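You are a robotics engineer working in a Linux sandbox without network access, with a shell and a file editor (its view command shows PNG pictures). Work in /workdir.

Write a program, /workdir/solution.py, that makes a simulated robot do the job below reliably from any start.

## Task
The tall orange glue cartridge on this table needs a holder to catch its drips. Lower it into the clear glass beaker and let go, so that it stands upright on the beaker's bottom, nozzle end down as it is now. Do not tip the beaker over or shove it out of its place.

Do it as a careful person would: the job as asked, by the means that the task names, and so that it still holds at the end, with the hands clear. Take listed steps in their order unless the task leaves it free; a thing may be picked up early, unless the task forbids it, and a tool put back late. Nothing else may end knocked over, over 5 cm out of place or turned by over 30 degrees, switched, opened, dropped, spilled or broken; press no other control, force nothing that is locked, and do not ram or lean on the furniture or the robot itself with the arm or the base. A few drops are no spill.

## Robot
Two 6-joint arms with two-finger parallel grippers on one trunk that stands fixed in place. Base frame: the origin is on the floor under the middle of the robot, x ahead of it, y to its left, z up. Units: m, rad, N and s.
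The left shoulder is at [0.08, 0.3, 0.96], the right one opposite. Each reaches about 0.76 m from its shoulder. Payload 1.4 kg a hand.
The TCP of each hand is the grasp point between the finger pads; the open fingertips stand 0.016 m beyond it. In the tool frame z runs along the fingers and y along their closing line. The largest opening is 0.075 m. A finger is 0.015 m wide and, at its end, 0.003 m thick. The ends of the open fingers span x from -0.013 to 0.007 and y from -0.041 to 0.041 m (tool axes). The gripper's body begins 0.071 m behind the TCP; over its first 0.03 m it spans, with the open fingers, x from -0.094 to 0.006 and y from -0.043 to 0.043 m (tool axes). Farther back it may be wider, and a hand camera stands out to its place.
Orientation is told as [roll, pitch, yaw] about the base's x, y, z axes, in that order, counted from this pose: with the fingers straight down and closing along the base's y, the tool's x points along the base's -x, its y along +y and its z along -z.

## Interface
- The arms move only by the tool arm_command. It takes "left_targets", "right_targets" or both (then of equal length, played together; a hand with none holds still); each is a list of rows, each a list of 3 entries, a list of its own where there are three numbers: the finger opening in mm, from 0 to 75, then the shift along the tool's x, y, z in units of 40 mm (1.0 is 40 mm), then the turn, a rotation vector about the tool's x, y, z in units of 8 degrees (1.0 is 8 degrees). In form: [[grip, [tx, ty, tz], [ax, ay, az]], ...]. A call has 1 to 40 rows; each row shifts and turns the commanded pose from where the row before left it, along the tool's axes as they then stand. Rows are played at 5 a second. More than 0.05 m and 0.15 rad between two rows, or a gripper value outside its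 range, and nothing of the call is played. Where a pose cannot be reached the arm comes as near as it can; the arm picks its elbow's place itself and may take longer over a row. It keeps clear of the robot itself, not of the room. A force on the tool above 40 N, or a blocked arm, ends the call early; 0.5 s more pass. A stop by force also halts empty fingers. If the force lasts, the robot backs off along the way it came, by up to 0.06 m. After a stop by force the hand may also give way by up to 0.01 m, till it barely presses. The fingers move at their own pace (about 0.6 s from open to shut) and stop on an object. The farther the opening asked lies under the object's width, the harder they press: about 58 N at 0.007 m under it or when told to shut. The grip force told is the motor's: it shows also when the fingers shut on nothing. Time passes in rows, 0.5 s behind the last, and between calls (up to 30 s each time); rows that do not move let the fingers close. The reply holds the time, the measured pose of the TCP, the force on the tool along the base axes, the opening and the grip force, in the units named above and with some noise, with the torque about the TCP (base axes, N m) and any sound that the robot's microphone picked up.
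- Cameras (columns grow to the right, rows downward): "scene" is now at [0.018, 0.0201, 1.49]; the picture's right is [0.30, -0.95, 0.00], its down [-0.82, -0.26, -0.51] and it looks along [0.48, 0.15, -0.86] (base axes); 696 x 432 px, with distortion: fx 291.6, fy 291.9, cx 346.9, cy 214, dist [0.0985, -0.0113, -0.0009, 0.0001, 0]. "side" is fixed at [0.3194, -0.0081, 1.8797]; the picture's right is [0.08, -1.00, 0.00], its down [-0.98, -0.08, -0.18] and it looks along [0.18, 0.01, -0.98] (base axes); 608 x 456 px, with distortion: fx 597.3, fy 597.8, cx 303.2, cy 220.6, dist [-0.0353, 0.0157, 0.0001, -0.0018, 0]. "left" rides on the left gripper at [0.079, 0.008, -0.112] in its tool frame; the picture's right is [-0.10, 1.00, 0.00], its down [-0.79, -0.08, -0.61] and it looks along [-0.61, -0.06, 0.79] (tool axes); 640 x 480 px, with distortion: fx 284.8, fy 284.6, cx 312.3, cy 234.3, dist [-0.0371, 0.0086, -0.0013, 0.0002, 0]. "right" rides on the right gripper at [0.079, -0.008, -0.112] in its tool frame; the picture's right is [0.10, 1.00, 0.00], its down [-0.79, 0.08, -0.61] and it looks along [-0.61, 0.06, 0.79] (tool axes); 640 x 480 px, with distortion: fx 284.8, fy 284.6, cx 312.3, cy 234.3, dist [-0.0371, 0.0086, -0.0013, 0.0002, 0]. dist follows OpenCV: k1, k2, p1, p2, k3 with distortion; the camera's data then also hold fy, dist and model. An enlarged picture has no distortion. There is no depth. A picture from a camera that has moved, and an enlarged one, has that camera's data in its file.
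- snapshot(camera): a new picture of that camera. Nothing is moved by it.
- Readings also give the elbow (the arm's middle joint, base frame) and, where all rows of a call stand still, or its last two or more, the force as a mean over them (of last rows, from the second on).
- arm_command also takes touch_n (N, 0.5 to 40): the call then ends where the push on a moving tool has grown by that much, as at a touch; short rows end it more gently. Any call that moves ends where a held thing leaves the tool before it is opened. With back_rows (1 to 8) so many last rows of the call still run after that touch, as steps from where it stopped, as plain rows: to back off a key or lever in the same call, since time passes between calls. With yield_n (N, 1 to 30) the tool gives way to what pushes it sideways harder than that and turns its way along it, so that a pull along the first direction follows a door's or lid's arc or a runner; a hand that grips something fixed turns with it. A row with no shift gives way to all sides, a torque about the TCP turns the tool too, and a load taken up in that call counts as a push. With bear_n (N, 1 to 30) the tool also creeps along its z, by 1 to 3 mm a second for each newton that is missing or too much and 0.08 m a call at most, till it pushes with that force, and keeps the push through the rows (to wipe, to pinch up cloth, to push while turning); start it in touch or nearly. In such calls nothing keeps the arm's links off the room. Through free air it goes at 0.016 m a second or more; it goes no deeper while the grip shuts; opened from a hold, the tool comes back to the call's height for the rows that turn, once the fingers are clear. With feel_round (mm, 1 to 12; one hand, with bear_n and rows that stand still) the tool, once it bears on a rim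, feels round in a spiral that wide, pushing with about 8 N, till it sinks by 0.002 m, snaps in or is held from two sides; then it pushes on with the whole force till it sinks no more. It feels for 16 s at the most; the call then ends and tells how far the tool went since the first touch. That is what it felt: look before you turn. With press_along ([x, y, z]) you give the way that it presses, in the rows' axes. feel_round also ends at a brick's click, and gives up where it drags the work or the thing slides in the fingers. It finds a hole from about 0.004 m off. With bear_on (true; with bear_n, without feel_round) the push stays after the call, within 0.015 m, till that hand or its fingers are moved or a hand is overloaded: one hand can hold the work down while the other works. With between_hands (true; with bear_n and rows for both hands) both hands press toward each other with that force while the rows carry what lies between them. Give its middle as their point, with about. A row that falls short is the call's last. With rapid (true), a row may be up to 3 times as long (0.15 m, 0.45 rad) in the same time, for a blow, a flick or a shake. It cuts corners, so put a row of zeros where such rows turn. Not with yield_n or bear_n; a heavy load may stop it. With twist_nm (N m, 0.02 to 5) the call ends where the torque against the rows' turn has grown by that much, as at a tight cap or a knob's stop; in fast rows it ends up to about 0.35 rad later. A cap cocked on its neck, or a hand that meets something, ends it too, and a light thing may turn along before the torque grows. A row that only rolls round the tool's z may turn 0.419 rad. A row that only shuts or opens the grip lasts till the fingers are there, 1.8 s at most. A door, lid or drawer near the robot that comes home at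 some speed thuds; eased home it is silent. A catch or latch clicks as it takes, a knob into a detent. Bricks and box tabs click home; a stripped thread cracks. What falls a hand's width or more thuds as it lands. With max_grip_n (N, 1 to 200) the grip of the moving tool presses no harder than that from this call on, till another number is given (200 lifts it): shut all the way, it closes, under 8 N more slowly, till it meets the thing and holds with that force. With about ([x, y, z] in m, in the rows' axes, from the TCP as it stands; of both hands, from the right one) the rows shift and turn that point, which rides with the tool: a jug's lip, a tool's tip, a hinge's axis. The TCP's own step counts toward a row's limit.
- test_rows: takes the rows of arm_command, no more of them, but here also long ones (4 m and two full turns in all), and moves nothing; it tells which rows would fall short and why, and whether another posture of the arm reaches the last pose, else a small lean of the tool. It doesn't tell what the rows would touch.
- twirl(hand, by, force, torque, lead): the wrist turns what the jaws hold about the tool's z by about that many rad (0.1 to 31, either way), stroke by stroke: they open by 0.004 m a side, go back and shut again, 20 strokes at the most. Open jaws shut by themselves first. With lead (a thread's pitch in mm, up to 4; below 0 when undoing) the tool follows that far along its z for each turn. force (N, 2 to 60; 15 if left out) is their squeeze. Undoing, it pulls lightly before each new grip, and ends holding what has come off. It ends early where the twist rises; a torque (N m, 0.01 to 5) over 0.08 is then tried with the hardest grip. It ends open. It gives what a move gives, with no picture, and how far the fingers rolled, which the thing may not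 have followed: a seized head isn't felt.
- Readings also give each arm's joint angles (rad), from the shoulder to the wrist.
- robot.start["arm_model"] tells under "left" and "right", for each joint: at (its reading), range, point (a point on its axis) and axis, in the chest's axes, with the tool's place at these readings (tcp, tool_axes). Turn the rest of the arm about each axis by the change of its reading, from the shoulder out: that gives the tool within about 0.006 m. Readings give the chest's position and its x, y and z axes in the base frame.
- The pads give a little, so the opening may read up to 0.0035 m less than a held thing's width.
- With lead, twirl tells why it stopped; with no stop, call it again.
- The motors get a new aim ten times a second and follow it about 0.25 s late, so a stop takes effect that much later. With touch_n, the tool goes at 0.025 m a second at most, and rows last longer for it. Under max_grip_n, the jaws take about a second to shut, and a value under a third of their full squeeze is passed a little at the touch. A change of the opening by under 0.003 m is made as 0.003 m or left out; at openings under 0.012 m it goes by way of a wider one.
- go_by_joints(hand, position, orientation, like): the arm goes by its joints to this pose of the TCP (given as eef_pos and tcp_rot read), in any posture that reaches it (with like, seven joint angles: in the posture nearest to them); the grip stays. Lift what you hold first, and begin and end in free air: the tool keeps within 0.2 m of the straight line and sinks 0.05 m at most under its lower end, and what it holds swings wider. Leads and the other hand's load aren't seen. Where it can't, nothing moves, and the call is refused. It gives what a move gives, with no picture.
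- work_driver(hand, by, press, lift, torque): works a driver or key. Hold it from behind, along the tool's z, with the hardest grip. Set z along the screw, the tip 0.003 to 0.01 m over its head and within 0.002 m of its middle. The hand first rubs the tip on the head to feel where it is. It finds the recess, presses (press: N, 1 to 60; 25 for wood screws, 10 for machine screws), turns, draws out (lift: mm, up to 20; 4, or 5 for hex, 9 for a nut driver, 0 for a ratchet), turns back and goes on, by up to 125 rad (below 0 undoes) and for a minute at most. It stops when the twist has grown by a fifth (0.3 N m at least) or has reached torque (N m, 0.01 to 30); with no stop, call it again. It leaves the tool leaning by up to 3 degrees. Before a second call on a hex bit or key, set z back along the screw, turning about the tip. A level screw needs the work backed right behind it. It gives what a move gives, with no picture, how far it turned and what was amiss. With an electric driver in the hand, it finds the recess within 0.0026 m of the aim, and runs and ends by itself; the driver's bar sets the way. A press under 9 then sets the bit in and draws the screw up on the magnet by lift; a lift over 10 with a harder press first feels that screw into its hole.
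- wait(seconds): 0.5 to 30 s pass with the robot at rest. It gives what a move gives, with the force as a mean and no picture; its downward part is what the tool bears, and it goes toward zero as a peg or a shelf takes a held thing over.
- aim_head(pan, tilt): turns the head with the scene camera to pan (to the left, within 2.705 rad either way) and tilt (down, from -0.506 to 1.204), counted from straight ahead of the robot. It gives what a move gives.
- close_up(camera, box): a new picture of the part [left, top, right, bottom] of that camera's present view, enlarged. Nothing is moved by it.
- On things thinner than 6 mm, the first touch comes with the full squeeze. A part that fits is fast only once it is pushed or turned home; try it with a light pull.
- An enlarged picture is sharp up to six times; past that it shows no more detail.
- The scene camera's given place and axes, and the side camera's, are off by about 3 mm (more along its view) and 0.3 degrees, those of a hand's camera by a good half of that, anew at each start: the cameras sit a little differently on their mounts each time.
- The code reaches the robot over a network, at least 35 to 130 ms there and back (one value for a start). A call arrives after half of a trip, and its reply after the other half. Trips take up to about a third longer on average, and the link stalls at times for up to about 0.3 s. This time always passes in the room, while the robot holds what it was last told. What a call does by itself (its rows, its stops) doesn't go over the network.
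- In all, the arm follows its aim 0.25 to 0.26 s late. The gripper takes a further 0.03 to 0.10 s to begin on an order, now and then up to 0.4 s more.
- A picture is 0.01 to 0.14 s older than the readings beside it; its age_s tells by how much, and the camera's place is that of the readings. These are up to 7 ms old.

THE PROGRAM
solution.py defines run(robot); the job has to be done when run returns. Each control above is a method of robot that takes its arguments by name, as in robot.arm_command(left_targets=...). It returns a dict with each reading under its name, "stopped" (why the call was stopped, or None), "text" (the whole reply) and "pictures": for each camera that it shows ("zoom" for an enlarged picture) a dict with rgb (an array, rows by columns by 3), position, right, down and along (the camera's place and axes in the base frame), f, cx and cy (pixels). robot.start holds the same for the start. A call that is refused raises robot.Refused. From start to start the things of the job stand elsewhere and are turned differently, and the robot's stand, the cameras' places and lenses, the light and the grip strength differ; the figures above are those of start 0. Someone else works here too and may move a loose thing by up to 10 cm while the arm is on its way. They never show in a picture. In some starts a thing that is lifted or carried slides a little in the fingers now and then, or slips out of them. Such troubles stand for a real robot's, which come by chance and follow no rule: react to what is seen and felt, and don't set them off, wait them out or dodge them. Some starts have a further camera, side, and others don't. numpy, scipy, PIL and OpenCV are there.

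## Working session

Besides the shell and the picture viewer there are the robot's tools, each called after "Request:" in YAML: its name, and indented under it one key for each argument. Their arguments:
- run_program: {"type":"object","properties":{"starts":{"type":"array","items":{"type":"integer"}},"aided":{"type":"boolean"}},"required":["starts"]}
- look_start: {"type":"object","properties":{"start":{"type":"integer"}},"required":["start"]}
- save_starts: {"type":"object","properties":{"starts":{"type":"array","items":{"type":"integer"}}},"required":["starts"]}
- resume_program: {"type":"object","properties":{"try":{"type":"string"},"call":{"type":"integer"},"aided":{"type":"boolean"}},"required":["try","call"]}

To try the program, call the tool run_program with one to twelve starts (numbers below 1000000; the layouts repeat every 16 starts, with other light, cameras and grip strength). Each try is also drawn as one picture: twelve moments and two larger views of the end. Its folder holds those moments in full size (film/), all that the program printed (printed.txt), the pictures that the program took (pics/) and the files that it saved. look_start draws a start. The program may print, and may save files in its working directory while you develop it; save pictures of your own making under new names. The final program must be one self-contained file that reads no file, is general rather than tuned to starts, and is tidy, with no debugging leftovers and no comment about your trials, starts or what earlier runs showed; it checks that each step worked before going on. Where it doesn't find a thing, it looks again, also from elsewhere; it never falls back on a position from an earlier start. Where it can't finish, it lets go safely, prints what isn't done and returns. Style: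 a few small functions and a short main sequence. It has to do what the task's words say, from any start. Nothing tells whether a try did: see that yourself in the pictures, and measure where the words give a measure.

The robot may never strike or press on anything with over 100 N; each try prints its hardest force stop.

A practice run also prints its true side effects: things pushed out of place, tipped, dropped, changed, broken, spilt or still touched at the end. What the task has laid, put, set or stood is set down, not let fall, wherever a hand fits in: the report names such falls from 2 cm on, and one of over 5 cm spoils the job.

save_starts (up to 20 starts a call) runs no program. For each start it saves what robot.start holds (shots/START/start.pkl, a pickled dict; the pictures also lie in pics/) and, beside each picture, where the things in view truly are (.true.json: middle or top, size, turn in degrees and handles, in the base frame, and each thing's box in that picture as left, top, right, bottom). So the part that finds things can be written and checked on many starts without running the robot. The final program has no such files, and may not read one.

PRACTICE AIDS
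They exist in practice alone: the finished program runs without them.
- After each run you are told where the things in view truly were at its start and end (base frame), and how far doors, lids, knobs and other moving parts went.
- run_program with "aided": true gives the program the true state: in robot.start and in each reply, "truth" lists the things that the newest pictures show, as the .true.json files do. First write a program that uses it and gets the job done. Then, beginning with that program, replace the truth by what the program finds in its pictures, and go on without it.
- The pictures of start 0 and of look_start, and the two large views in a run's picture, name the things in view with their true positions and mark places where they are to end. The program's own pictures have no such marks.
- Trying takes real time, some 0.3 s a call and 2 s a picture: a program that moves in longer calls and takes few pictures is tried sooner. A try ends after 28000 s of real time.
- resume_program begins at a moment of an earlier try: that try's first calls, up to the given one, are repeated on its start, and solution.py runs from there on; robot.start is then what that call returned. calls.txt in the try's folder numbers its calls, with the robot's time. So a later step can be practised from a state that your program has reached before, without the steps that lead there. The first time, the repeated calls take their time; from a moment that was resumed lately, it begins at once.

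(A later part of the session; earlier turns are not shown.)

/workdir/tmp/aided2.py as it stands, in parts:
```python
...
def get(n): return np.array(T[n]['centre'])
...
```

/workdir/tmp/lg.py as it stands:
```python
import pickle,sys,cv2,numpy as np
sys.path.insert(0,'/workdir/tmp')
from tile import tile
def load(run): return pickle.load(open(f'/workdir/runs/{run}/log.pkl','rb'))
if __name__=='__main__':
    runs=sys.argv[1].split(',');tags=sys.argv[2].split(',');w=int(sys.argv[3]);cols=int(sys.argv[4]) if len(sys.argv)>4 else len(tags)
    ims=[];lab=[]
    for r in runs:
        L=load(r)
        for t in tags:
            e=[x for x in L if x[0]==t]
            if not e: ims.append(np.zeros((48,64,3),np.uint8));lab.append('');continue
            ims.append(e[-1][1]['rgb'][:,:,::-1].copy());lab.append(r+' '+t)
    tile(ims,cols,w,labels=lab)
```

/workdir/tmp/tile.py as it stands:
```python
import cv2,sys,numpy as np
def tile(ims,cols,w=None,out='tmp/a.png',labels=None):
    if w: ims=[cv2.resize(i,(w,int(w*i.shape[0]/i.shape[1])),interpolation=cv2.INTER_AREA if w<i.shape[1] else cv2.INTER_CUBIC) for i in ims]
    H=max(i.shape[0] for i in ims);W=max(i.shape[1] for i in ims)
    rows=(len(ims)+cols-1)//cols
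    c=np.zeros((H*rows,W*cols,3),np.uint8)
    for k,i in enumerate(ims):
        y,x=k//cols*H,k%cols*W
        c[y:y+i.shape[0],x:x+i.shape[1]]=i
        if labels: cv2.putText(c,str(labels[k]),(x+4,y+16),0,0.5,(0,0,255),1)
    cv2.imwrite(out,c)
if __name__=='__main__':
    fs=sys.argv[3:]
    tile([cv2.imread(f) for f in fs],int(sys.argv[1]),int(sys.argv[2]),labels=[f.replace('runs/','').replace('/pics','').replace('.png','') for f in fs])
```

View /workdir/tmp/a.png

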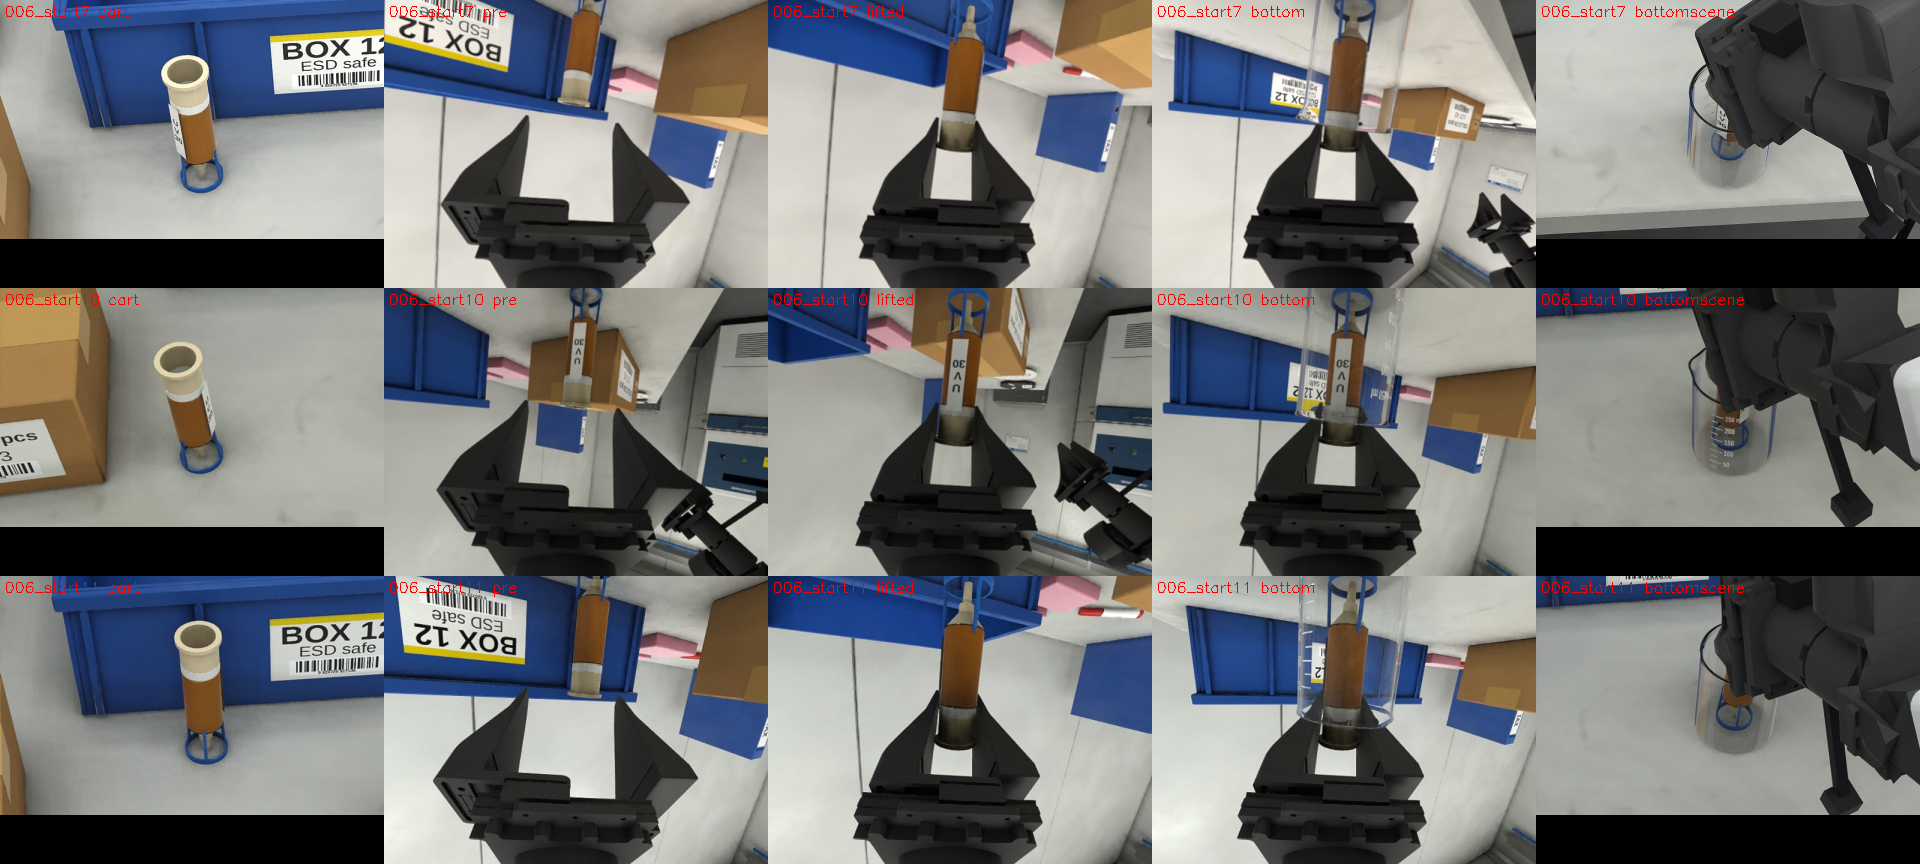

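```bash
cd /workdir; cat > tmp/vis.py <<'E'
import numpy as np, cv2
UP=np.array([0,0,1.])
LENGTH, BARREL_R, FLANGE_R = 0.110, 0.0140, 0.016
ORANGE=(0.033,0.083)
RIM_H, RIM_R = 0.094, 0.0345

def unit(v):
    return v/np.maximum(np.linalg.norm(v,axis=-1,keepdims=True),1e-9)

def project(pic, points):
    """Pixels (column, row) of base-frame points."""
    d = points - pic["position"]
    depth = np.maximum(d @ pic["along"], 1e-3)
    x, y = d @ pic["right"] / depth, d @ pic["down"] / depth
    k1, k2, p1, p2, _ = pic.get("dist", np.zeros(5))
    r2 = np.minimum(x * x + y * y, 4.0)
    gain = 1 + r2 * (k1 + r2 * k2)
    return np.stack([pic["cx"] + pic["f"] * (x * gain + 2 * p1 * x * y + p2 * (r2 + 2 * x * x)),
                     pic["cy"] + pic.get("fy", pic["f"]) * (y * gain + 2 * p2 * x * y + p1 * (r2 + 2 * y * y))], -1)

def arc(radius, height, start, end, count):
    a = np.radians(np.linspace(start, end, count))
    s, c = np.sin(a), np.cos(a)
    return np.c_[radius * s, radius * c, height + 0 * a, np.sign(end - start) * np.c_[c, -s, 0 * a]]

def flanks(low, high, count):
    return np.array([[s * BARREL_R, 0, h, 0, 0, s] for s in (-1, 1) for h in np.linspace(low, high, count)])

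def build():
    global BARREL,UPPER,FOOT,RIM
    BARREL = np.vstack([flanks(ORANGE[0]+0.004, ORANGE[1]-0.003, 8), arc(BARREL_R, ORANGE[0], -60, 60, 8), arc(BARREL_R, ORANGE[1], 60, -60, 8)])
    UPPER = np.vstack([flanks(0.085, 0.104, 5), arc(FLANGE_R, LENGTH, 15, 345, 12), arc(0.012, LENGTH, 15, 345, 12)])
    FOOT = arc(0.015, 0.0015, -130, 130, 14)
    RIM = arc(RIM_R, RIM_H, 0, 351, 40)
build()

def across(pic, image, outline, feet, axes, offsets):
    """Colours at these pixel offsets across an outline, for many poses: [offset][pose, point, rgb]."""
    side = unit(np.cross(pic["position"] - feet, axes))
    frames = np.stack([side, np.cross(axes, side), axes], 1)
    points = feet[:, None] + outline[:, :3] @ frames
    at = project(pic, points)
    normal = unit(project(pic, points + 1e-3 * outline[:, 3:] @ frames) - at)[..., ::-1] * [1, -1]
    return [cv2.remap(image, (at + k * normal).astype(np.float32), None, cv2.INTER_LINEAR, borderMode=cv2.BORDER_REPLICATE) for k in offsets]

def contrast(c, i, j):
    return (c[..., i] - c[..., j]) / (c[..., i] + c[..., j] + 10)

def orange(c):
    return np.clip(np.minimum(contrast(c, 0, 2) / 0.6, contrast(c, 0, 1) / 0.26), 0, 1)

def edge(a, b):
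    d = np.linalg.norm((a - b) / (a + b + 30), axis=-1)
    return d / (d + 0.15)

def cartridge_score(pic, image, feet, axes, width):
    inner, outer = across(pic, image, BARREL, feet, axes, (width, -width))
    barrel = (orange(inner) - orange(outer) + edge(inner, outer)).mean(1)
    upper = edge(*across(pic, image, UPPER, feet, axes, (width, -width))).mean(1)
    ring = [contrast(c, 2, 0) for c in across(pic, image, FOOT, feet, axes, (0, 2.5*width, -2.5*width))]
    foot = np.clip(ring[0] - np.maximum(ring[1], ring[2]), -0.1, 0.4).mean(1)
    return 0.5*barrel + 0.5*upper + foot

def beaker_score(pic, image, feet, axes, width):
    line, a, b = [c.max(-1) for c in across(pic, image, RIM, feet, axes, (0, 2.5*width, -2.5*width))]
    dark = np.clip(1 - line / (np.minimum(a, b) + 1), -0.1, 0.5)
    return 2*dark.mean(1)

def soften(pic, at, size):
    width = max(0.7, size * pic["f"] / np.linalg.norm(at - pic["position"]))
    return cv2.GaussianBlur(pic["rgb"].astype(np.float32), (0, 0), 0.6*width), width

def fit(pic, score, foot, axis, spread, lean=0.0, sizes=(0.003,0.0015,0.0007),pivot=0.055):
    rng = np.random.default_rng(0)
    scale = np.r_[np.broadcast_to(spread,3), lean, lean]
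    u = unit(np.cross(axis, pic["position"] - foot)); turns = np.array([u, np.cross(axis, u)])
    def poses(x):
        axes = unit(axis + x[:, 3:] * scale[3:] @ turns)
        return foot + x[:, :3] * scale[:3] + pivot * (axis - axes), axes
    mean, cov = np.zeros(5), np.eye(5)
    for size in sizes:
        image, width = soften(pic, foot, size)
        for step in range(8):
            x = rng.multivariate_normal(mean, cov, 1500 if size == sizes[0] and step<2 else 300)
            value = score(pic, image, *poses(x), width) - 0.005 * (x * x).sum(1)
            best = x[np.argsort(-value)[:25]]
            cov = 0.3*cov+0.7*np.cov((best).T)+0.7*np.outer(best.mean(0)-mean,best.mean(0)-mean)*0.5 + 1e-5*np.eye(5)
            mean = best.mean(0)
        cov = 3*cov
    feet, axes = poses(mean[None])
    return feet[0], axes[0], score(pic, image, feet, axes, width)[0]

def scan(pic, score, feet, axes, size=0.002):
    image, width = soften(pic, feet.mean(0), size)
    return np.concatenate([score(pic, image, feet[i:i+5000], axes[i:i+5000], width) for i in range(0, len(feet), 5000)])

def draw(pic,foot,axis,outlines,k=1):
    im=cv2.resize(pic['rgb'][:,:,::-1],None,fx=k,fy=k,interpolation=cv2.INTER_CUBIC)
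    side = unit(np.cross(pic["position"] - foot, axis));fr=np.array([side,np.cross(axis,side),axis])
    for o in outlines:
        for q in project(pic,foot+o[:,:3]@fr): cv2.circle(im,tuple(((q+0.5)*k-0.5).round().astype(int)),1,(0,255,0),-1)
    return im
E
cat > tmp/ev1.py <<'E'
import sys,glob,os,time; sys.path.insert(0,'tmp')
from lg import *
import vis; from vis import *
np.set_printoptions(linewidth=200,suppress=True,precision=3)
runs=[os.path.basename(r) for r in sorted(glob.glob('runs/004_*')+glob.glob('runs/006_*'))]
def tr(e,n): return np.array([t for t in e[2] if t['name']==n][0]['centre'])
if __name__=='__main__':
  ims=[]
  for r in runs:
    L=load(r);E={e[0]:e for e in L[::-1]}
    C=tr(E['wide'],'glue cartridge');B=tr(E['wide'],'lab beaker');C[2]=B[2]=0.85
    g=np.stack(np.meshgrid(np.arange(0.33,0.8,0.004),np.arange(-0.42,0.3,0.004),[0.85]),-1).reshape(-1,3)
    out=r[4:]
    for sc,P,tag in((cartridge_score,C,'cart'),(beaker_score,B,'beaker')):
        t=time.time()
        v=scan(E['wide'][1],sc,g,np.tile(UP,(len(g),1)));i=v.argmax();far=np.linalg.norm(g-P,axis=1)>0.03
        f,a,s=fit(E[tag][1],sc,g[i],UP,[.006,.006,.01],0.05 if tag=='cart' else 0)
        out+=f' | {tag} d {np.linalg.norm(g[i]-P)*1000:3.0f} s {v[i]:.2f} 2nd {v[far].max():.2f} fit {((f-P)*1000).round(1)} tilt {np.degrees(np.arccos(a[2])):.1f} s {s:.2f} {time.time()-t:.1f}s'
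        if r in('004_start1','006_start7'):
            ims.append(draw(E[tag][1],f,a,[vis.BARREL,vis.UPPER,vis.FOOT] if tag=='cart' else [vis.RIM],2)[100:780,450:950])
    print(out)
  tile(ims,4)
E
python3 tmp/ev1.py
```

```text
start0 | cart d  35 s 0.62 2nd 0.62 fit [-28.8   0.2  -4.4] tilt 2.1 s 0.48 0.4s | beaker d   7 s 0.30 2nd 0.10 fit [-6.3  1.8  1.7] tilt 0.0 s 0.80 0.3s
start1 | cart d   5 s 0.61 2nd 0.56 fit [-3.4  0.7 -3.3] tilt 0.8 s 0.67 0.4s | beaker d   6 s 0.24 2nd 0.12 fit [-0.3  1.5 -4.9] tilt 0.0 s 0.74 0.3s
start14 | cart d   4 s 0.82 2nd 0.59 fit [-4.2  2.4  0.5] tilt 0.5 s 0.80 0.3s | beaker d   4 s 0.65 2nd 0.12 fit [-3.   2.2  1. ] tilt 0.0 s 0.80 0.3s
start3 | cart d   2 s 0.50 2nd 0.49 fit [ 0.1 -0.6 -3.1] tilt 0.2 s 0.77 0.4s | beaker d   2 s 0.66 2nd 0.15 fit [-1.8 -1.5 -1.7] tilt 0.0 s 0.79 0.3s
start10 | cart d   1 s 0.59 2nd 0.47 fit [ 2.9  0.6 -3.7] tilt 0.3 s 0.59 0.3s | beaker d   1 s 0.40 2nd 0.09 fit [-3.7 -1.9  3.3] tilt 0.0 s 0.88 0.3s
start11 | cart d   9 s 0.68 2nd 0.57 fit [ 2.6 -7.1  1.6] tilt 1.1 s 0.84 0.3s | beaker d   8 s 0.59 2nd 0.11 fit [ 2.9 -5.7  2.8] tilt 0.0 s 0.70 0.3s
start12 | cart d   5 s 0.58 2nd 0.47 fit [ 4.3  4.4 -5.5] tilt 0.2 s 0.63 0.3s | beaker d   6 s 0.37 2nd 0.13 fit [-3.1  4.6  2.1] tilt 0.0 s 0.62 0.3s
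start13 | cart d   5 s 0.55 2nd 0.48 fit [ 1.8  2.6 -0.6] tilt 2.2 s 0.62 0.3s | beaker d   6 s 0.30 2nd 0.10 fit [ 2.2  3.9 -3. ] tilt 0.0 s 0.82 0.3s
start15 | cart d  34 s 0.51 2nd 0.51 fit [-19.   -8.7  -8.2] tilt 11.6 s 0.44 0.3s | beaker d   6 s 0.31 2nd 0.11 fit [-0.5 -1.1 -3.9] tilt 0.0 s 0.76 0.3s
start2 | cart d   4 s 0.57 2nd 0.52 fit [-3.6  0.6 -0.9] tilt 0.7 s 0.77 0.3s | beaker d   6 s 0.29 2nd 0.12 fit [-2.5  1.4 -6.5] tilt 0.0 s 0.83 0.3s
start4 | cart d  28 s 0.55 2nd 0.49 fit [-24.3  -4.4 -11.4] tilt 1.5 s 0.43 0.3s | beaker d   4 s 0.48 2nd 0.08 fit [ 2.2  3.  -2.6] tilt 0.0 s 0.78 0.3s
start5 | cart d   7 s 0.66 2nd 0.54 fit [-7.7 -1.5  0.1] tilt 0.6 s 0.80 0.4s | beaker d   7 s 0.36 2nd 0.09 fit [-7. -3. -1.] tilt 0.0 s 0.69 0.3s
start6 | cart d   4 s 0.55 2nd 0.55 fit [-5.4 -3.   1. ] tilt 0.8 s 0.79 0.3s | beaker d   4 s 0.55 2nd 0.10 fit [-1.5 -1.7 -3.3] tilt 0.0 s 0.83 0.3s
start7 | cart d   4 s 0.82 2nd 0.57 fit [-5.  -0.8  0.9] tilt 0.7 s 0.71 0.3s | beaker d   4 s 0.46 2nd 0.15 fit [-1.2  1.1 -3.9] tilt 0.0 s 0.82 0.3s
start8 | cart d   4 s 0.58 2nd 0.49 fit [-1.5  0.8  4.8] tilt 1.1 s 0.74 0.3s | beaker d   1 s 0.36 2nd 0.10 fit [-6.3  0.4  7.7] tilt 0.0 s 0.71 0.3s
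start9 | cart d   7 s 0.52 2nd 0.51 fit [ 4.5 -3.3  1.2] tilt 0.6 s 0.74 0.3s | beaker d   7 s 0.56 2nd 0.11 fit [ 5.5 -2.7  1.2] tilt 0.0 s 0.74 0.3s
```

View /workdir/tmp/a.png

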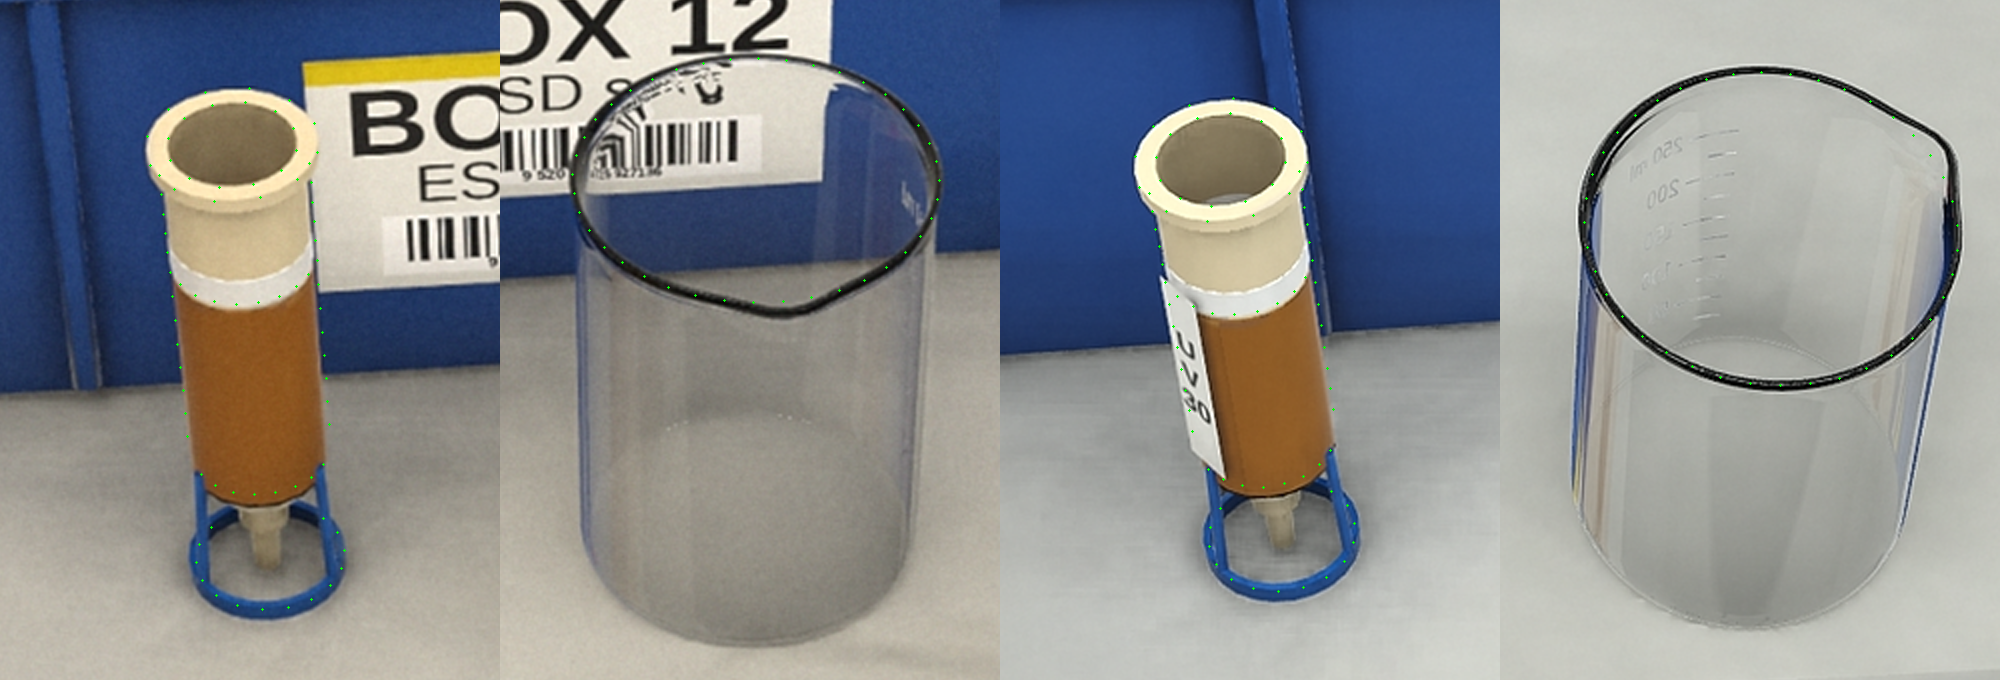

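```bash
cd /workdir; cat > tmp/tune.py <<'E'
import sys; sys.path.insert(0,'tmp')
from ev1 import *
D=[]
for r in runs:
    E={e[0]:e for e in load(r)[::-1]};C=tr(E['wide'],'glue cartridge');C[2]=0.85
    D.append((E['cart'][1],C))
vis.BARREL_R=0.0131;vis.ORANGE=(0.031,0.0815);vis.build()
P=[fit(p,cartridge_score,C,UP,[.005,.005,.005],0.0) for p,C in D]
print(np.array([q[2] for q in P]))
def prof(name,mk,vals,fn):
    res=[]
    for v in vals:
        s=0
        for (p,C),(f,a,_) in zip(D,P):
            im,w=soften(p,f,0.0004);s+=fn(p,im,mk(v),f[None],a[None],w).mean()
        res.append(s/len(D))
    print(name,vals[np.argmax(res)].round(5),np.array(res)[::2])
ed=lambda p,im,o,f,a,w: edge(*across(p,im,o,f,a,(w,-w)))
def fl(r,lo,hi): return np.array([[s*r,0,h,0,0,s] for s in(-1,1) for h in np.linspace(lo,hi,8)])
prof('barrel r',lambda v:fl(v,0.04,0.078),np.arange(0.012,0.0145,0.0001),ed)
prof('cream r',lambda v:fl(v,0.09,0.1),np.arange(0.012,0.0145,0.0001),ed)
prof('or lo',lambda v:arc(0.0131,v,-50,50,10),np.arange(0.027,0.035,0.00025),ed)
prof('or hi',lambda v:arc(0.0131,v,-50,50,10),np.arange(0.078,0.085,0.00025),ed)
prof('white hi',lambda v:arc(0.0131,v,-50,50,10),np.arange(0.085,0.092,0.00025),ed)
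prof('flange r',lambda v:arc(v,0.11,100,260,10),np.arange(0.0145,0.0175,0.0001),ed)
prof('bore r',lambda v:arc(v,0.11,0,350,20),np.arange(0.011,0.0135,0.0001),ed)
prof('flange lo',lambda v:arc(0.016,v,-50,50,10),np.arange(0.104,0.1115,0.00025),ed)
bl=lambda p,im,o,f,a,w: contrast(across(p,im,o,f,a,(0,))[0],2,0)
prof('ring r',lambda v:np.vstack([arc(v,0.0015,60,120,6),arc(v,0.0015,-60,-120,6)]),np.arange(0.013,0.017,0.0002),bl)
prof('ring h',lambda v:arc(0.015,v,-40,40,10),np.arange(-0.002,0.005,0.00025),bl)
print('z',np.array([q[0][2]-0.85 for q in P])*1000)
zb=[]
for r in runs:
    E={e[0]:e for e in load(r)[::-1]};B=tr(E['wide'],'lab beaker');B[2]=0.85
    zb.append(fit(E['beaker'][1],beaker_score,B,UP,[.005,.005,.005],0.0,sizes=(0.003,0.0015,0.001))[0][2]-0.85)
print('zb',np.array(zb)*1000)
for (p,C),(f,a,_) in list(zip(D,P))[:8]:
    im,w=soften(p,f,0.0004);c=across(p,im,arc(0.0131,0.055,-60,60,9),f[None],a[None],(0,))[0][0];c=np.median(c,0);print(c.round(),contrast(c,0,2).round(2),contrast(c,0,1).round(2))
E
python3 tmp/tune.py
```

```text
[0.601 0.541 0.668 0.769 0.595 0.661 0.601 0.742 0.741 0.722 0.71  0.767 0.749 0.632 0.679 0.699]
barrel r 0.0134 [0.36  0.39  0.425 0.461 0.492 0.516 0.586 0.616 0.595 0.524 0.448 0.381 0.348]
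cream r 0.0136 [0.143 0.159 0.187 0.223 0.273 0.309 0.342 0.366 0.384 0.375 0.341 0.295 0.24 ]
or lo 0.02825 [0.413 0.541 0.655 0.655 0.582 0.548 0.432 0.338 0.271 0.206 0.186 0.178 0.17  0.153 0.134 0.115 0.104]
or hi 0.08 [0.255 0.379 0.558 0.696 0.746 0.705 0.57  0.361 0.174 0.079 0.045 0.037 0.034 0.037 0.05 ]
white hi 0.08775 [0.05  0.084 0.149 0.217 0.319 0.437 0.412 0.248 0.103 0.05  0.034 0.031 0.032 0.033]
flange r 0.0159 [0.118 0.156 0.209 0.297 0.401 0.489 0.545 0.561 0.536 0.475 0.39  0.3   0.224 0.161 0.122 0.094]
bore r 0.012 [0.263 0.36  0.476 0.58  0.651 0.676 0.651 0.58  0.47  0.336 0.215 0.125 0.078]
flange lo 0.10975 [0.113 0.121 0.126 0.12  0.155 0.261 0.266 0.162 0.107 0.166 0.331 0.485 0.479 0.317 0.133 0.07 ]
ring r 0.015 [0.111 0.163 0.243 0.34  0.419 0.451 0.43  0.344 0.217 0.102 0.029]
ring h 0.00175 [0.106 0.219 0.354 0.444 0.483 0.503 0.521 0.532 0.533 0.527 0.511 0.461 0.355 0.235]
z [ 2.728 -5.914 -1.56  -4.173 -2.627  0.853 -3.999 -3.1   -5.477 -4.93  -5.467 -3.596 -4.569 -4.182 -2.436 -3.715]
zb [-0.173 -6.028  0.711 -2.254  2.955  1.818  0.205 -2.489 -4.683 -7.331 -2.231 -0.569 -3.058 -4.513  6.955 -0.853]
[130.  86.  33.] 0.56 0.19
[139.  84.  32.] 0.59 0.23
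[132.  87.  32.] 0.57 0.2
[111.  68.  30.] 0.54 0.23
[112.  71.  31.] 0.53 0.21
[119.  75.  31.] 0.55 0.22
[102.  65.  32.] 0.49 0.21
[104.  65.  29.] 0.53 0.22
```

```bash
cd /workdir; sed -i 's/vis.BARREL_R=0.0131;vis.ORANGE=(0.031,0.0815)/vis.BARREL_R=0.0135;vis.ORANGE=(0.028,0.080)/; s/0\.0131/0.0135/g; s/np.arange(0.027,0.035/np.arange(0.025,0.033/; s/,np.array(res)\[::2\])/)/' tmp/tune.py; sed -i 's/0.110, 0.0140, 0.016/0.110, 0.0135, 0.016/; s/ORANGE=(0.033,0.083)/ORANGE=(0.028,0.080)/' tmp/vis.py; python3 tmp/tune.py | head -14; cat > tmp/cols.py <<'E'
import sys; sys.path.insert(0,'tmp')
from ev1 import *
for r in runs:
    E={e[0]:e for e in load(r)[::-1]};K=tr(E['wide'],'shipping carton');p=E['scene'][1]
    o=r[4:]
    for d in([0.0,-0.07,0.05],[0.04,-0.07,0.05],[-0.083,-0.075,0.02]):
        u,v=project(p,K+d).round().astype(int);c=p['rgb'][v,u].astype(float);o+=f' {c} {contrast(c,0,2):.2f} {contrast(c,0,1):.2f}'
    c=np.median(E['lifted'][1]['rgb'][90:130,290:340].reshape(-1,3),0);o+=f' hand {c} {contrast(c,0,2):.2f} {contrast(c,0,1):.2f}'
    print(o)
E
python3 tmp/cols.py
```

```text
[0.653 0.57  0.713 0.762 0.588 0.652 0.61  0.746 0.754 0.715 0.706 0.791 0.767 0.615 0.662 0.672]
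barrel r 0.0134
cream r 0.0136
or lo 0.02875
or hi 0.0805
white hi 0.088
flange r 0.0158
bore r 0.012
flange lo 0.10975
ring r 0.015
ring h 0.00175
z [ 1.807 -3.727 -0.005 -3.493 -3.324  5.537 -4.323 -3.464 -6.338 -4.895 -4.296 -4.762 -4.379  0.037 -1.287 -3.036]
zb [-0.173 -6.028  0.711 -2.254  2.955  1.818  0.205 -2.489 -4.683 -7.331 -2.231 -0.569 -3.058 -4.513  6.955 -0.853]
[129.  86.  34.] 0.55 0.19
start0 [218. 180. 107.] 0.33 0.09 [194. 155.  97.] 0.32 0.11 [218. 224. 214.] 0.01 -0.01 hand [107.  64.  21.] 0.62 0.24
start1 [221. 171.  97.] 0.38 0.12 [194. 145.  85.] 0.38 0.14 [203. 196. 185.] 0.05 0.02 hand [105.  62.  25.] 0.57 0.24
start14 [214. 175. 100.] 0.35 0.10 [197. 156.  96.] 0.33 0.11 [228. 230. 214.] 0.03 -0.00 hand [109.  59.  19.] 0.65 0.28
start3 [208. 166.  94.] 0.37 0.11 [187. 142.  85.] 0.36 0.13 [215. 215. 202.] 0.03 0.00 hand [111.  63.  20.] 0.65 0.26
start10 [213. 172. 101.] 0.35 0.10 [190. 148.  90.] 0.34 0.12 [218. 223. 212.] 0.01 -0.01 hand [153. 126.  87.] 0.26 0.09
start11 [191. 153.  94.] 0.33 0.11 [170. 131.  81.] 0.34 0.13 [196. 200. 195.] 0.00 -0.01 hand [108.  65.  23.] 0.60 0.23
start12 [202. 163. 103.] 0.31 0.10 [182. 143.  96.] 0.30 0.12 [200. 203. 203.] -0.01 -0.01 hand [98. 63. 27.] 0.53 0.20
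start13 [202. 164.  94.] 0.35 0.10 [183. 142.  85.] 0.35 0.12 [201. 203. 192.] 0.02 -0.00 hand [98. 56. 19.] 0.62 0.26
start15 [214. 167.  97.] 0.36 0.12 [193. 146.  88.] 0.36 0.13 [206. 204. 192.] 0.03 0.00 hand [115.  66.  24.] 0.61 0.26
start2 [233. 182. 104.] 0.37 0.12 [210. 159.  95.] 0.37 0.13 [240. 236. 219.] 0.04 0.01 hand [110.  63.  20.] 0.64 0.26
start4 [241. 186. 109.] 0.37 0.13 [216. 162.  99.] 0.36 0.14 [242. 235. 220.] 0.05 0.01 hand [139.  78.  27.] 0.64 0.27
start5 [203. 150.  84.] 0.40 0.15 [182. 130.  75.] 0.40 0.16 [209. 197. 184.] 0.06 0.03 hand [105.  60.  21.] 0.62 0.26
start6 [244. 197. 121.] 0.33 0.10 [220. 170. 110.] 0.32 0.12 [253. 251. 246.] 0.01 0.00 hand [135.  81.  32.] 0.58 0.24
start7 [220. 178. 108.] 0.33 0.10 [203. 159. 101.] 0.32 0.12 [226. 228. 222.] 0.01 -0.00 hand [124.  73.  28.] 0.59 0.25
start8 [214. 174. 104.] 0.34 0.10 [189. 150.  91.] 0.34 0.11 [214. 218. 209.] 0.01 -0.01 hand [88. 61. 24.] 0.52 0.17
start9 [204. 158.  89.] 0.38 0.12 [186. 138.  80.] 0.38 0.14 [207. 201. 185.] 0.05 0.01 hand [119.  70.  23.] 0.63 0.25
```

```bash
cd /workdir; python3 - <<'E'
s=open('tmp/vis.py').read()
s=s.replace("ORANGE=(0.028,0.080)","ORANGE=(0.029,0.0805)").replace("contrast(c, 0, 2) / 0.6, contrast(c, 0, 1) / 0.26","contrast(c, 0, 2) / 0.55, contrast(c, 0, 1) / 0.22")
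s=s.replace("arc(FLANGE_R, LENGTH, 15","arc(0.0158, 0.1097, 15").replace("arc(0.012, LENGTH, 15","arc(0.012, 0.1097, 15").replace("arc(0.015, 0.0015,","arc(0.015, 0.0018,").replace("flanks(0.085, 0.104, 5)","flanks(0.084, 0.104, 5)")
open('tmp/vis.py','w').write(s)
E
cat > tmp/ev2.py <<'E'
import sys; sys.path.insert(0,'tmp')
from ev1 import *
ims=[]
for r in runs:
    E={e[0]:e for e in load(r)};o=r[9:].ljust(3)
    for tag in('pre','at','held','lifted','over','bottom'):
        e=E[tag];h,(P,R),g=e[3]
        C=tr(e,'glue cartridge')-0.055*UP if tag in('pre','at') else P-0.102*UP
        f,a,s=fit(e[1],cartridge_score,C,UP,0.008,0.08,pivot=0.1)
        top=R.T@(f+0.1085*a-P);at=R.T@a
        lean=np.degrees([a@unit(R[:,2]*[1,1,0]),a@R[:,1]])
        if tag=='pre': top=f+0.1085*a-C-0.1085*UP
        o+=f'|{tag[:2]} {top[0]*1e3:5.1f} {top[1]*1e3:4.1f} {top[2]*1e3:5.1f} {lean[0]:4.1f} {lean[1]:4.1f} {s:.2f}'
        if r in('006_start10','004_start3') and tag in('pre','held','lifted','bottom'): ims.append(draw(e[1],f,a,[vis.BARREL,vis.UPPER,vis.FOOT],2)[0:560,520:760])
    print(o)
tile(ims,8)
E
python3 tmp/ev2.py
```

```text
0  |pr  16.7 16.6  -2.8 -2.5  2.6 0.54|at  -3.1 21.9  -8.1 -5.4 -0.0 0.53|he -13.2 24.6  -3.8 -6.3 -0.5 0.53|li -10.2 -1.2  -8.7 -11.5 -2.1 0.51|ov  -8.4 -0.5 -11.0 -10.2 -2.0 0.54|bo -10.5  0.5  -6.6 -12.0 -2.9 0.43
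1  |pr  -2.5  8.7  -1.8 -6.9 -0.7 0.46|at -10.2 -17.4  11.5 -5.3 -2.3 0.54|he -20.0 27.2   0.8 -1.1 -0.1 0.55|li -11.5 -0.0   6.5 -2.7 -2.1 0.41|ov  -1.4 -2.3   6.8  1.9 -8.5 0.42|bo -12.6 24.9  -3.7  3.6 -0.9 0.52
14 |pr  12.8 19.5   3.0  4.8 -0.3 0.54|at  -1.1 15.8 -18.2 -7.8 -3.0 0.47|he  -4.8 19.4   8.6 -3.6 -3.3 0.42|li -10.1 -0.2  -2.8 -8.8  0.1 0.53|ov  -2.8  1.5 -14.2 -8.6  2.2 0.56|bo  -7.1  1.0  -8.5 -5.2  2.0 0.54
3  |pr  31.6 -10.7  -5.3 -0.4 -0.2 0.54|at  16.6  1.8  13.5  3.3  0.6 0.58|he  16.4  1.1  12.9  3.0  0.3 0.57|li  10.2  0.1   2.3 -1.8  1.3 0.51|ov  -7.7 -1.7  31.5 -0.3 -0.1 0.50|bo   2.8  2.4  13.4 -2.6 -1.6 0.52
10 |pr  -5.6  1.4  16.2 -3.4 -0.9 0.54|at -19.0  6.5 -11.9  2.5 -1.4 0.47|he -18.3  5.8 -12.8  3.0  1.9 0.42|li -12.0  4.4 -12.5 -4.3  1.8 0.49|ov -20.0 -0.2  -4.8 -9.1  7.3 0.44|bo -19.1 -0.5  -3.3 -3.0  7.9 0.44
11 |pr  -4.1 12.9  -7.3  0.3  2.7 0.53|at  -5.2 -14.8  -8.8 -9.3 -1.1 0.49|he  -2.4 -1.8   7.5 -10.1 -1.5 0.44|li -11.3 -1.2   2.3 -2.5 -0.5 0.35|ov  -2.5 -2.6   7.9 -10.4 -1.9 0.48|bo -25.3 -24.2  18.7 -6.8  2.8 0.53
12 |pr  -2.2  9.6 -17.8 10.5  0.4 0.43|at -16.3  5.8  -4.7 -2.2 -1.8 0.56|he -10.7 -3.1  -8.4 -5.4 -2.0 0.59|li  -9.1 -3.3 -12.7 -7.0 -1.9 0.64|ov  -5.4 -2.9 -16.3 -9.6 -1.8 0.68|bo -11.5 -2.6  -9.4 -4.9 -1.7 0.65
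13 |pr   9.3 13.2   7.0 -2.3  2.1 0.31|at  -2.4 -0.5  -6.4 -3.1 -1.0 0.48|he  -1.0 -0.2 -10.5 -5.2 -1.7 0.51|li   1.0 -0.3 -12.2 -6.4 -1.6 0.57|ov  -8.1 -1.0  -0.8 -8.3 -1.7 0.50|bo  -1.1  0.2  -9.9 -5.0 -1.3 0.52
15 |pr  13.2 14.0   6.7  0.3 -2.2 0.37|at  -3.2 -0.0  -6.6 -2.9 -2.0 0.50|he   2.3 -0.6 -12.5 -6.6 -2.2 0.50|li   2.2 -0.5 -12.3 -7.3 -2.0 0.51|ov   2.6 -0.3 -12.8 -6.3 -1.8 0.56|bo -26.2 -23.8  23.9 -5.9  1.8 0.52
2  |pr  10.6  7.9   7.8 -4.0  5.5 0.33|at  -2.5 -4.6  -8.3 -3.4  1.9 0.51|he  -0.3 -2.9 -12.4 -5.3  1.3 0.55|li   2.2 -3.0 -15.8 -8.4  1.4 0.59|ov  -8.8 -3.4  -2.9 -9.1  3.0 0.52|bo   3.4 -3.4 -17.4 -9.0  1.1 0.57
4  |pr -10.9 13.0   2.2  4.5 -0.3 0.43|at  -1.7 -9.3   9.6 -6.3  4.3 0.45|he   7.0 -1.9  -2.1 -4.9  4.3 0.52|li   4.8 -0.7   0.9 -3.7  4.9 0.53|ov   2.9 -3.3   4.2 -3.2  3.4 0.53|bo   3.7 13.1   1.0 -0.9 -5.3 0.34
5  |pr   6.9 15.5 -17.9  6.6  3.0 0.43|at -12.8 -17.9  -5.3 -9.4 -0.3 0.57|he -13.4 -2.7 -11.9 -2.0 -3.2 0.60|li -14.3 -0.5 -13.9 -13.0 -0.3 0.53|ov -12.6 -1.4 -15.5 -11.3 -1.7 0.52|bo -12.9  4.0  14.1 -3.2  1.4 0.50
6  |pr   6.1  9.4 -12.8 -4.2  1.9 0.38|at   6.9  3.9  10.4 -0.5  2.5 0.56|he -10.7 -1.1 -10.7 -6.9 -1.3 0.62|li -11.4 -1.5  -9.1 -4.9 -1.1 0.64|ov  -8.9 -1.4 -14.3 -7.5 -0.9 0.64|bo -10.6 -1.2 -10.8 -6.2 -0.6 0.64
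7  |pr  -0.8  3.8   6.8 -1.6  0.5 0.43|at  -0.9 -1.3 -16.1 -7.4 -4.4 0.58|he  -3.2 -0.7 -17.0 -8.8 -3.4 0.60|li  -6.8  1.0 -12.2 -8.4 -0.7 0.54|ov   1.6  1.3  15.9 -1.1 -0.7 0.39|bo  -8.8  0.6  -8.8 -3.6 -1.8 0.60
8  |pr  -6.7  4.9 -11.3  6.6  1.8 0.53|at  -8.5 -16.2   4.2 -9.9  1.7 0.48|he -17.7 -3.4 -15.1 -2.7 -1.7 0.54|li -19.7 -0.4 -16.6 -13.1  2.7 0.52|ov   9.2 -1.6  -4.6 -8.1 -1.7 0.55|bo -13.9 -1.3 -21.8 -8.0 -0.2 0.62
9  |pr   4.5  5.4 -28.9 -4.9  1.5 0.42|at  -6.6 -0.8  -0.5 -8.6  2.8 0.49|he  -5.6  1.5  -0.9 -9.2  4.1 0.47|li  -6.5  0.2  -0.4 -9.2  2.8 0.46|ov  -4.5  1.2  -2.6 -9.6  3.9 0.48|bo  -4.7  1.1  -2.4 -11.4  3.9 0.52
```

View /workdir/tmp/a.png

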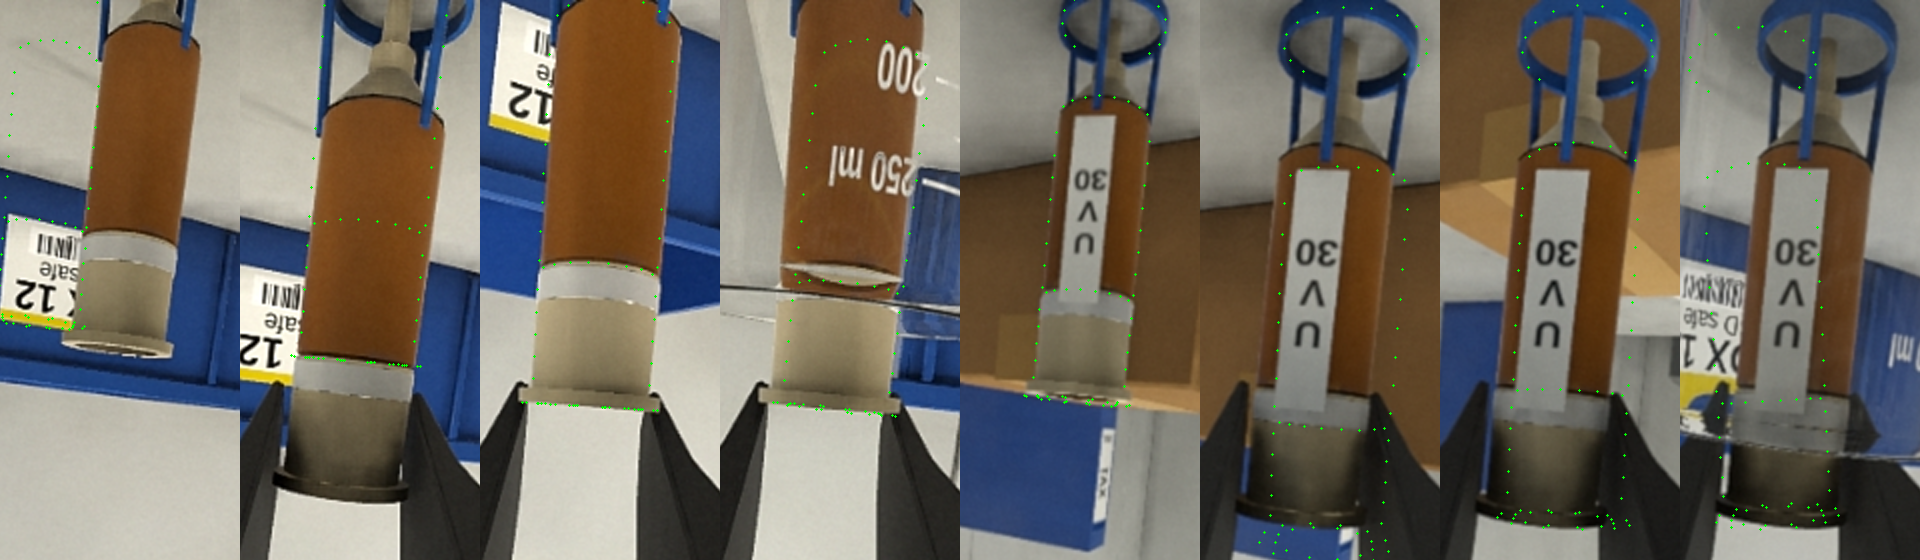

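```bash
cd /workdir; cat > tmp/sg.py <<'E'
import sys; sys.path.insert(0,'tmp')
from ev1 import *
E={e[0]:e for e in load('004_start14')[::-1]};C=tr(E['wide'],'glue cartridge');C[2]=0.85;p=E['cart'][1]
f,a,s=fit(p,cartridge_score,C,UP,[.005,.005,.005],0.0)
im,w=soften(p,f,0.0015);i,o=across(p,im,vis.BARREL,f[None],a[None],(w,-w));print((orange(i)-orange(o)).round(1))
E
python3 tmp/sg.py
```

```text
[[-0.6 -0.6 -0.6 -0.6 -0.6 -0.6 -0.6  0.  -0.7 -0.8 -0.8 -0.8 -0.8 -0.8 -0.6 -0.   0.  -0.7 -0.8 -0.7 -0.8 -1.  -0.9 -0.8 -0.3 -0.7 -0.8 -0.8 -0.8 -0.7 -0.7 -0.2]]
```

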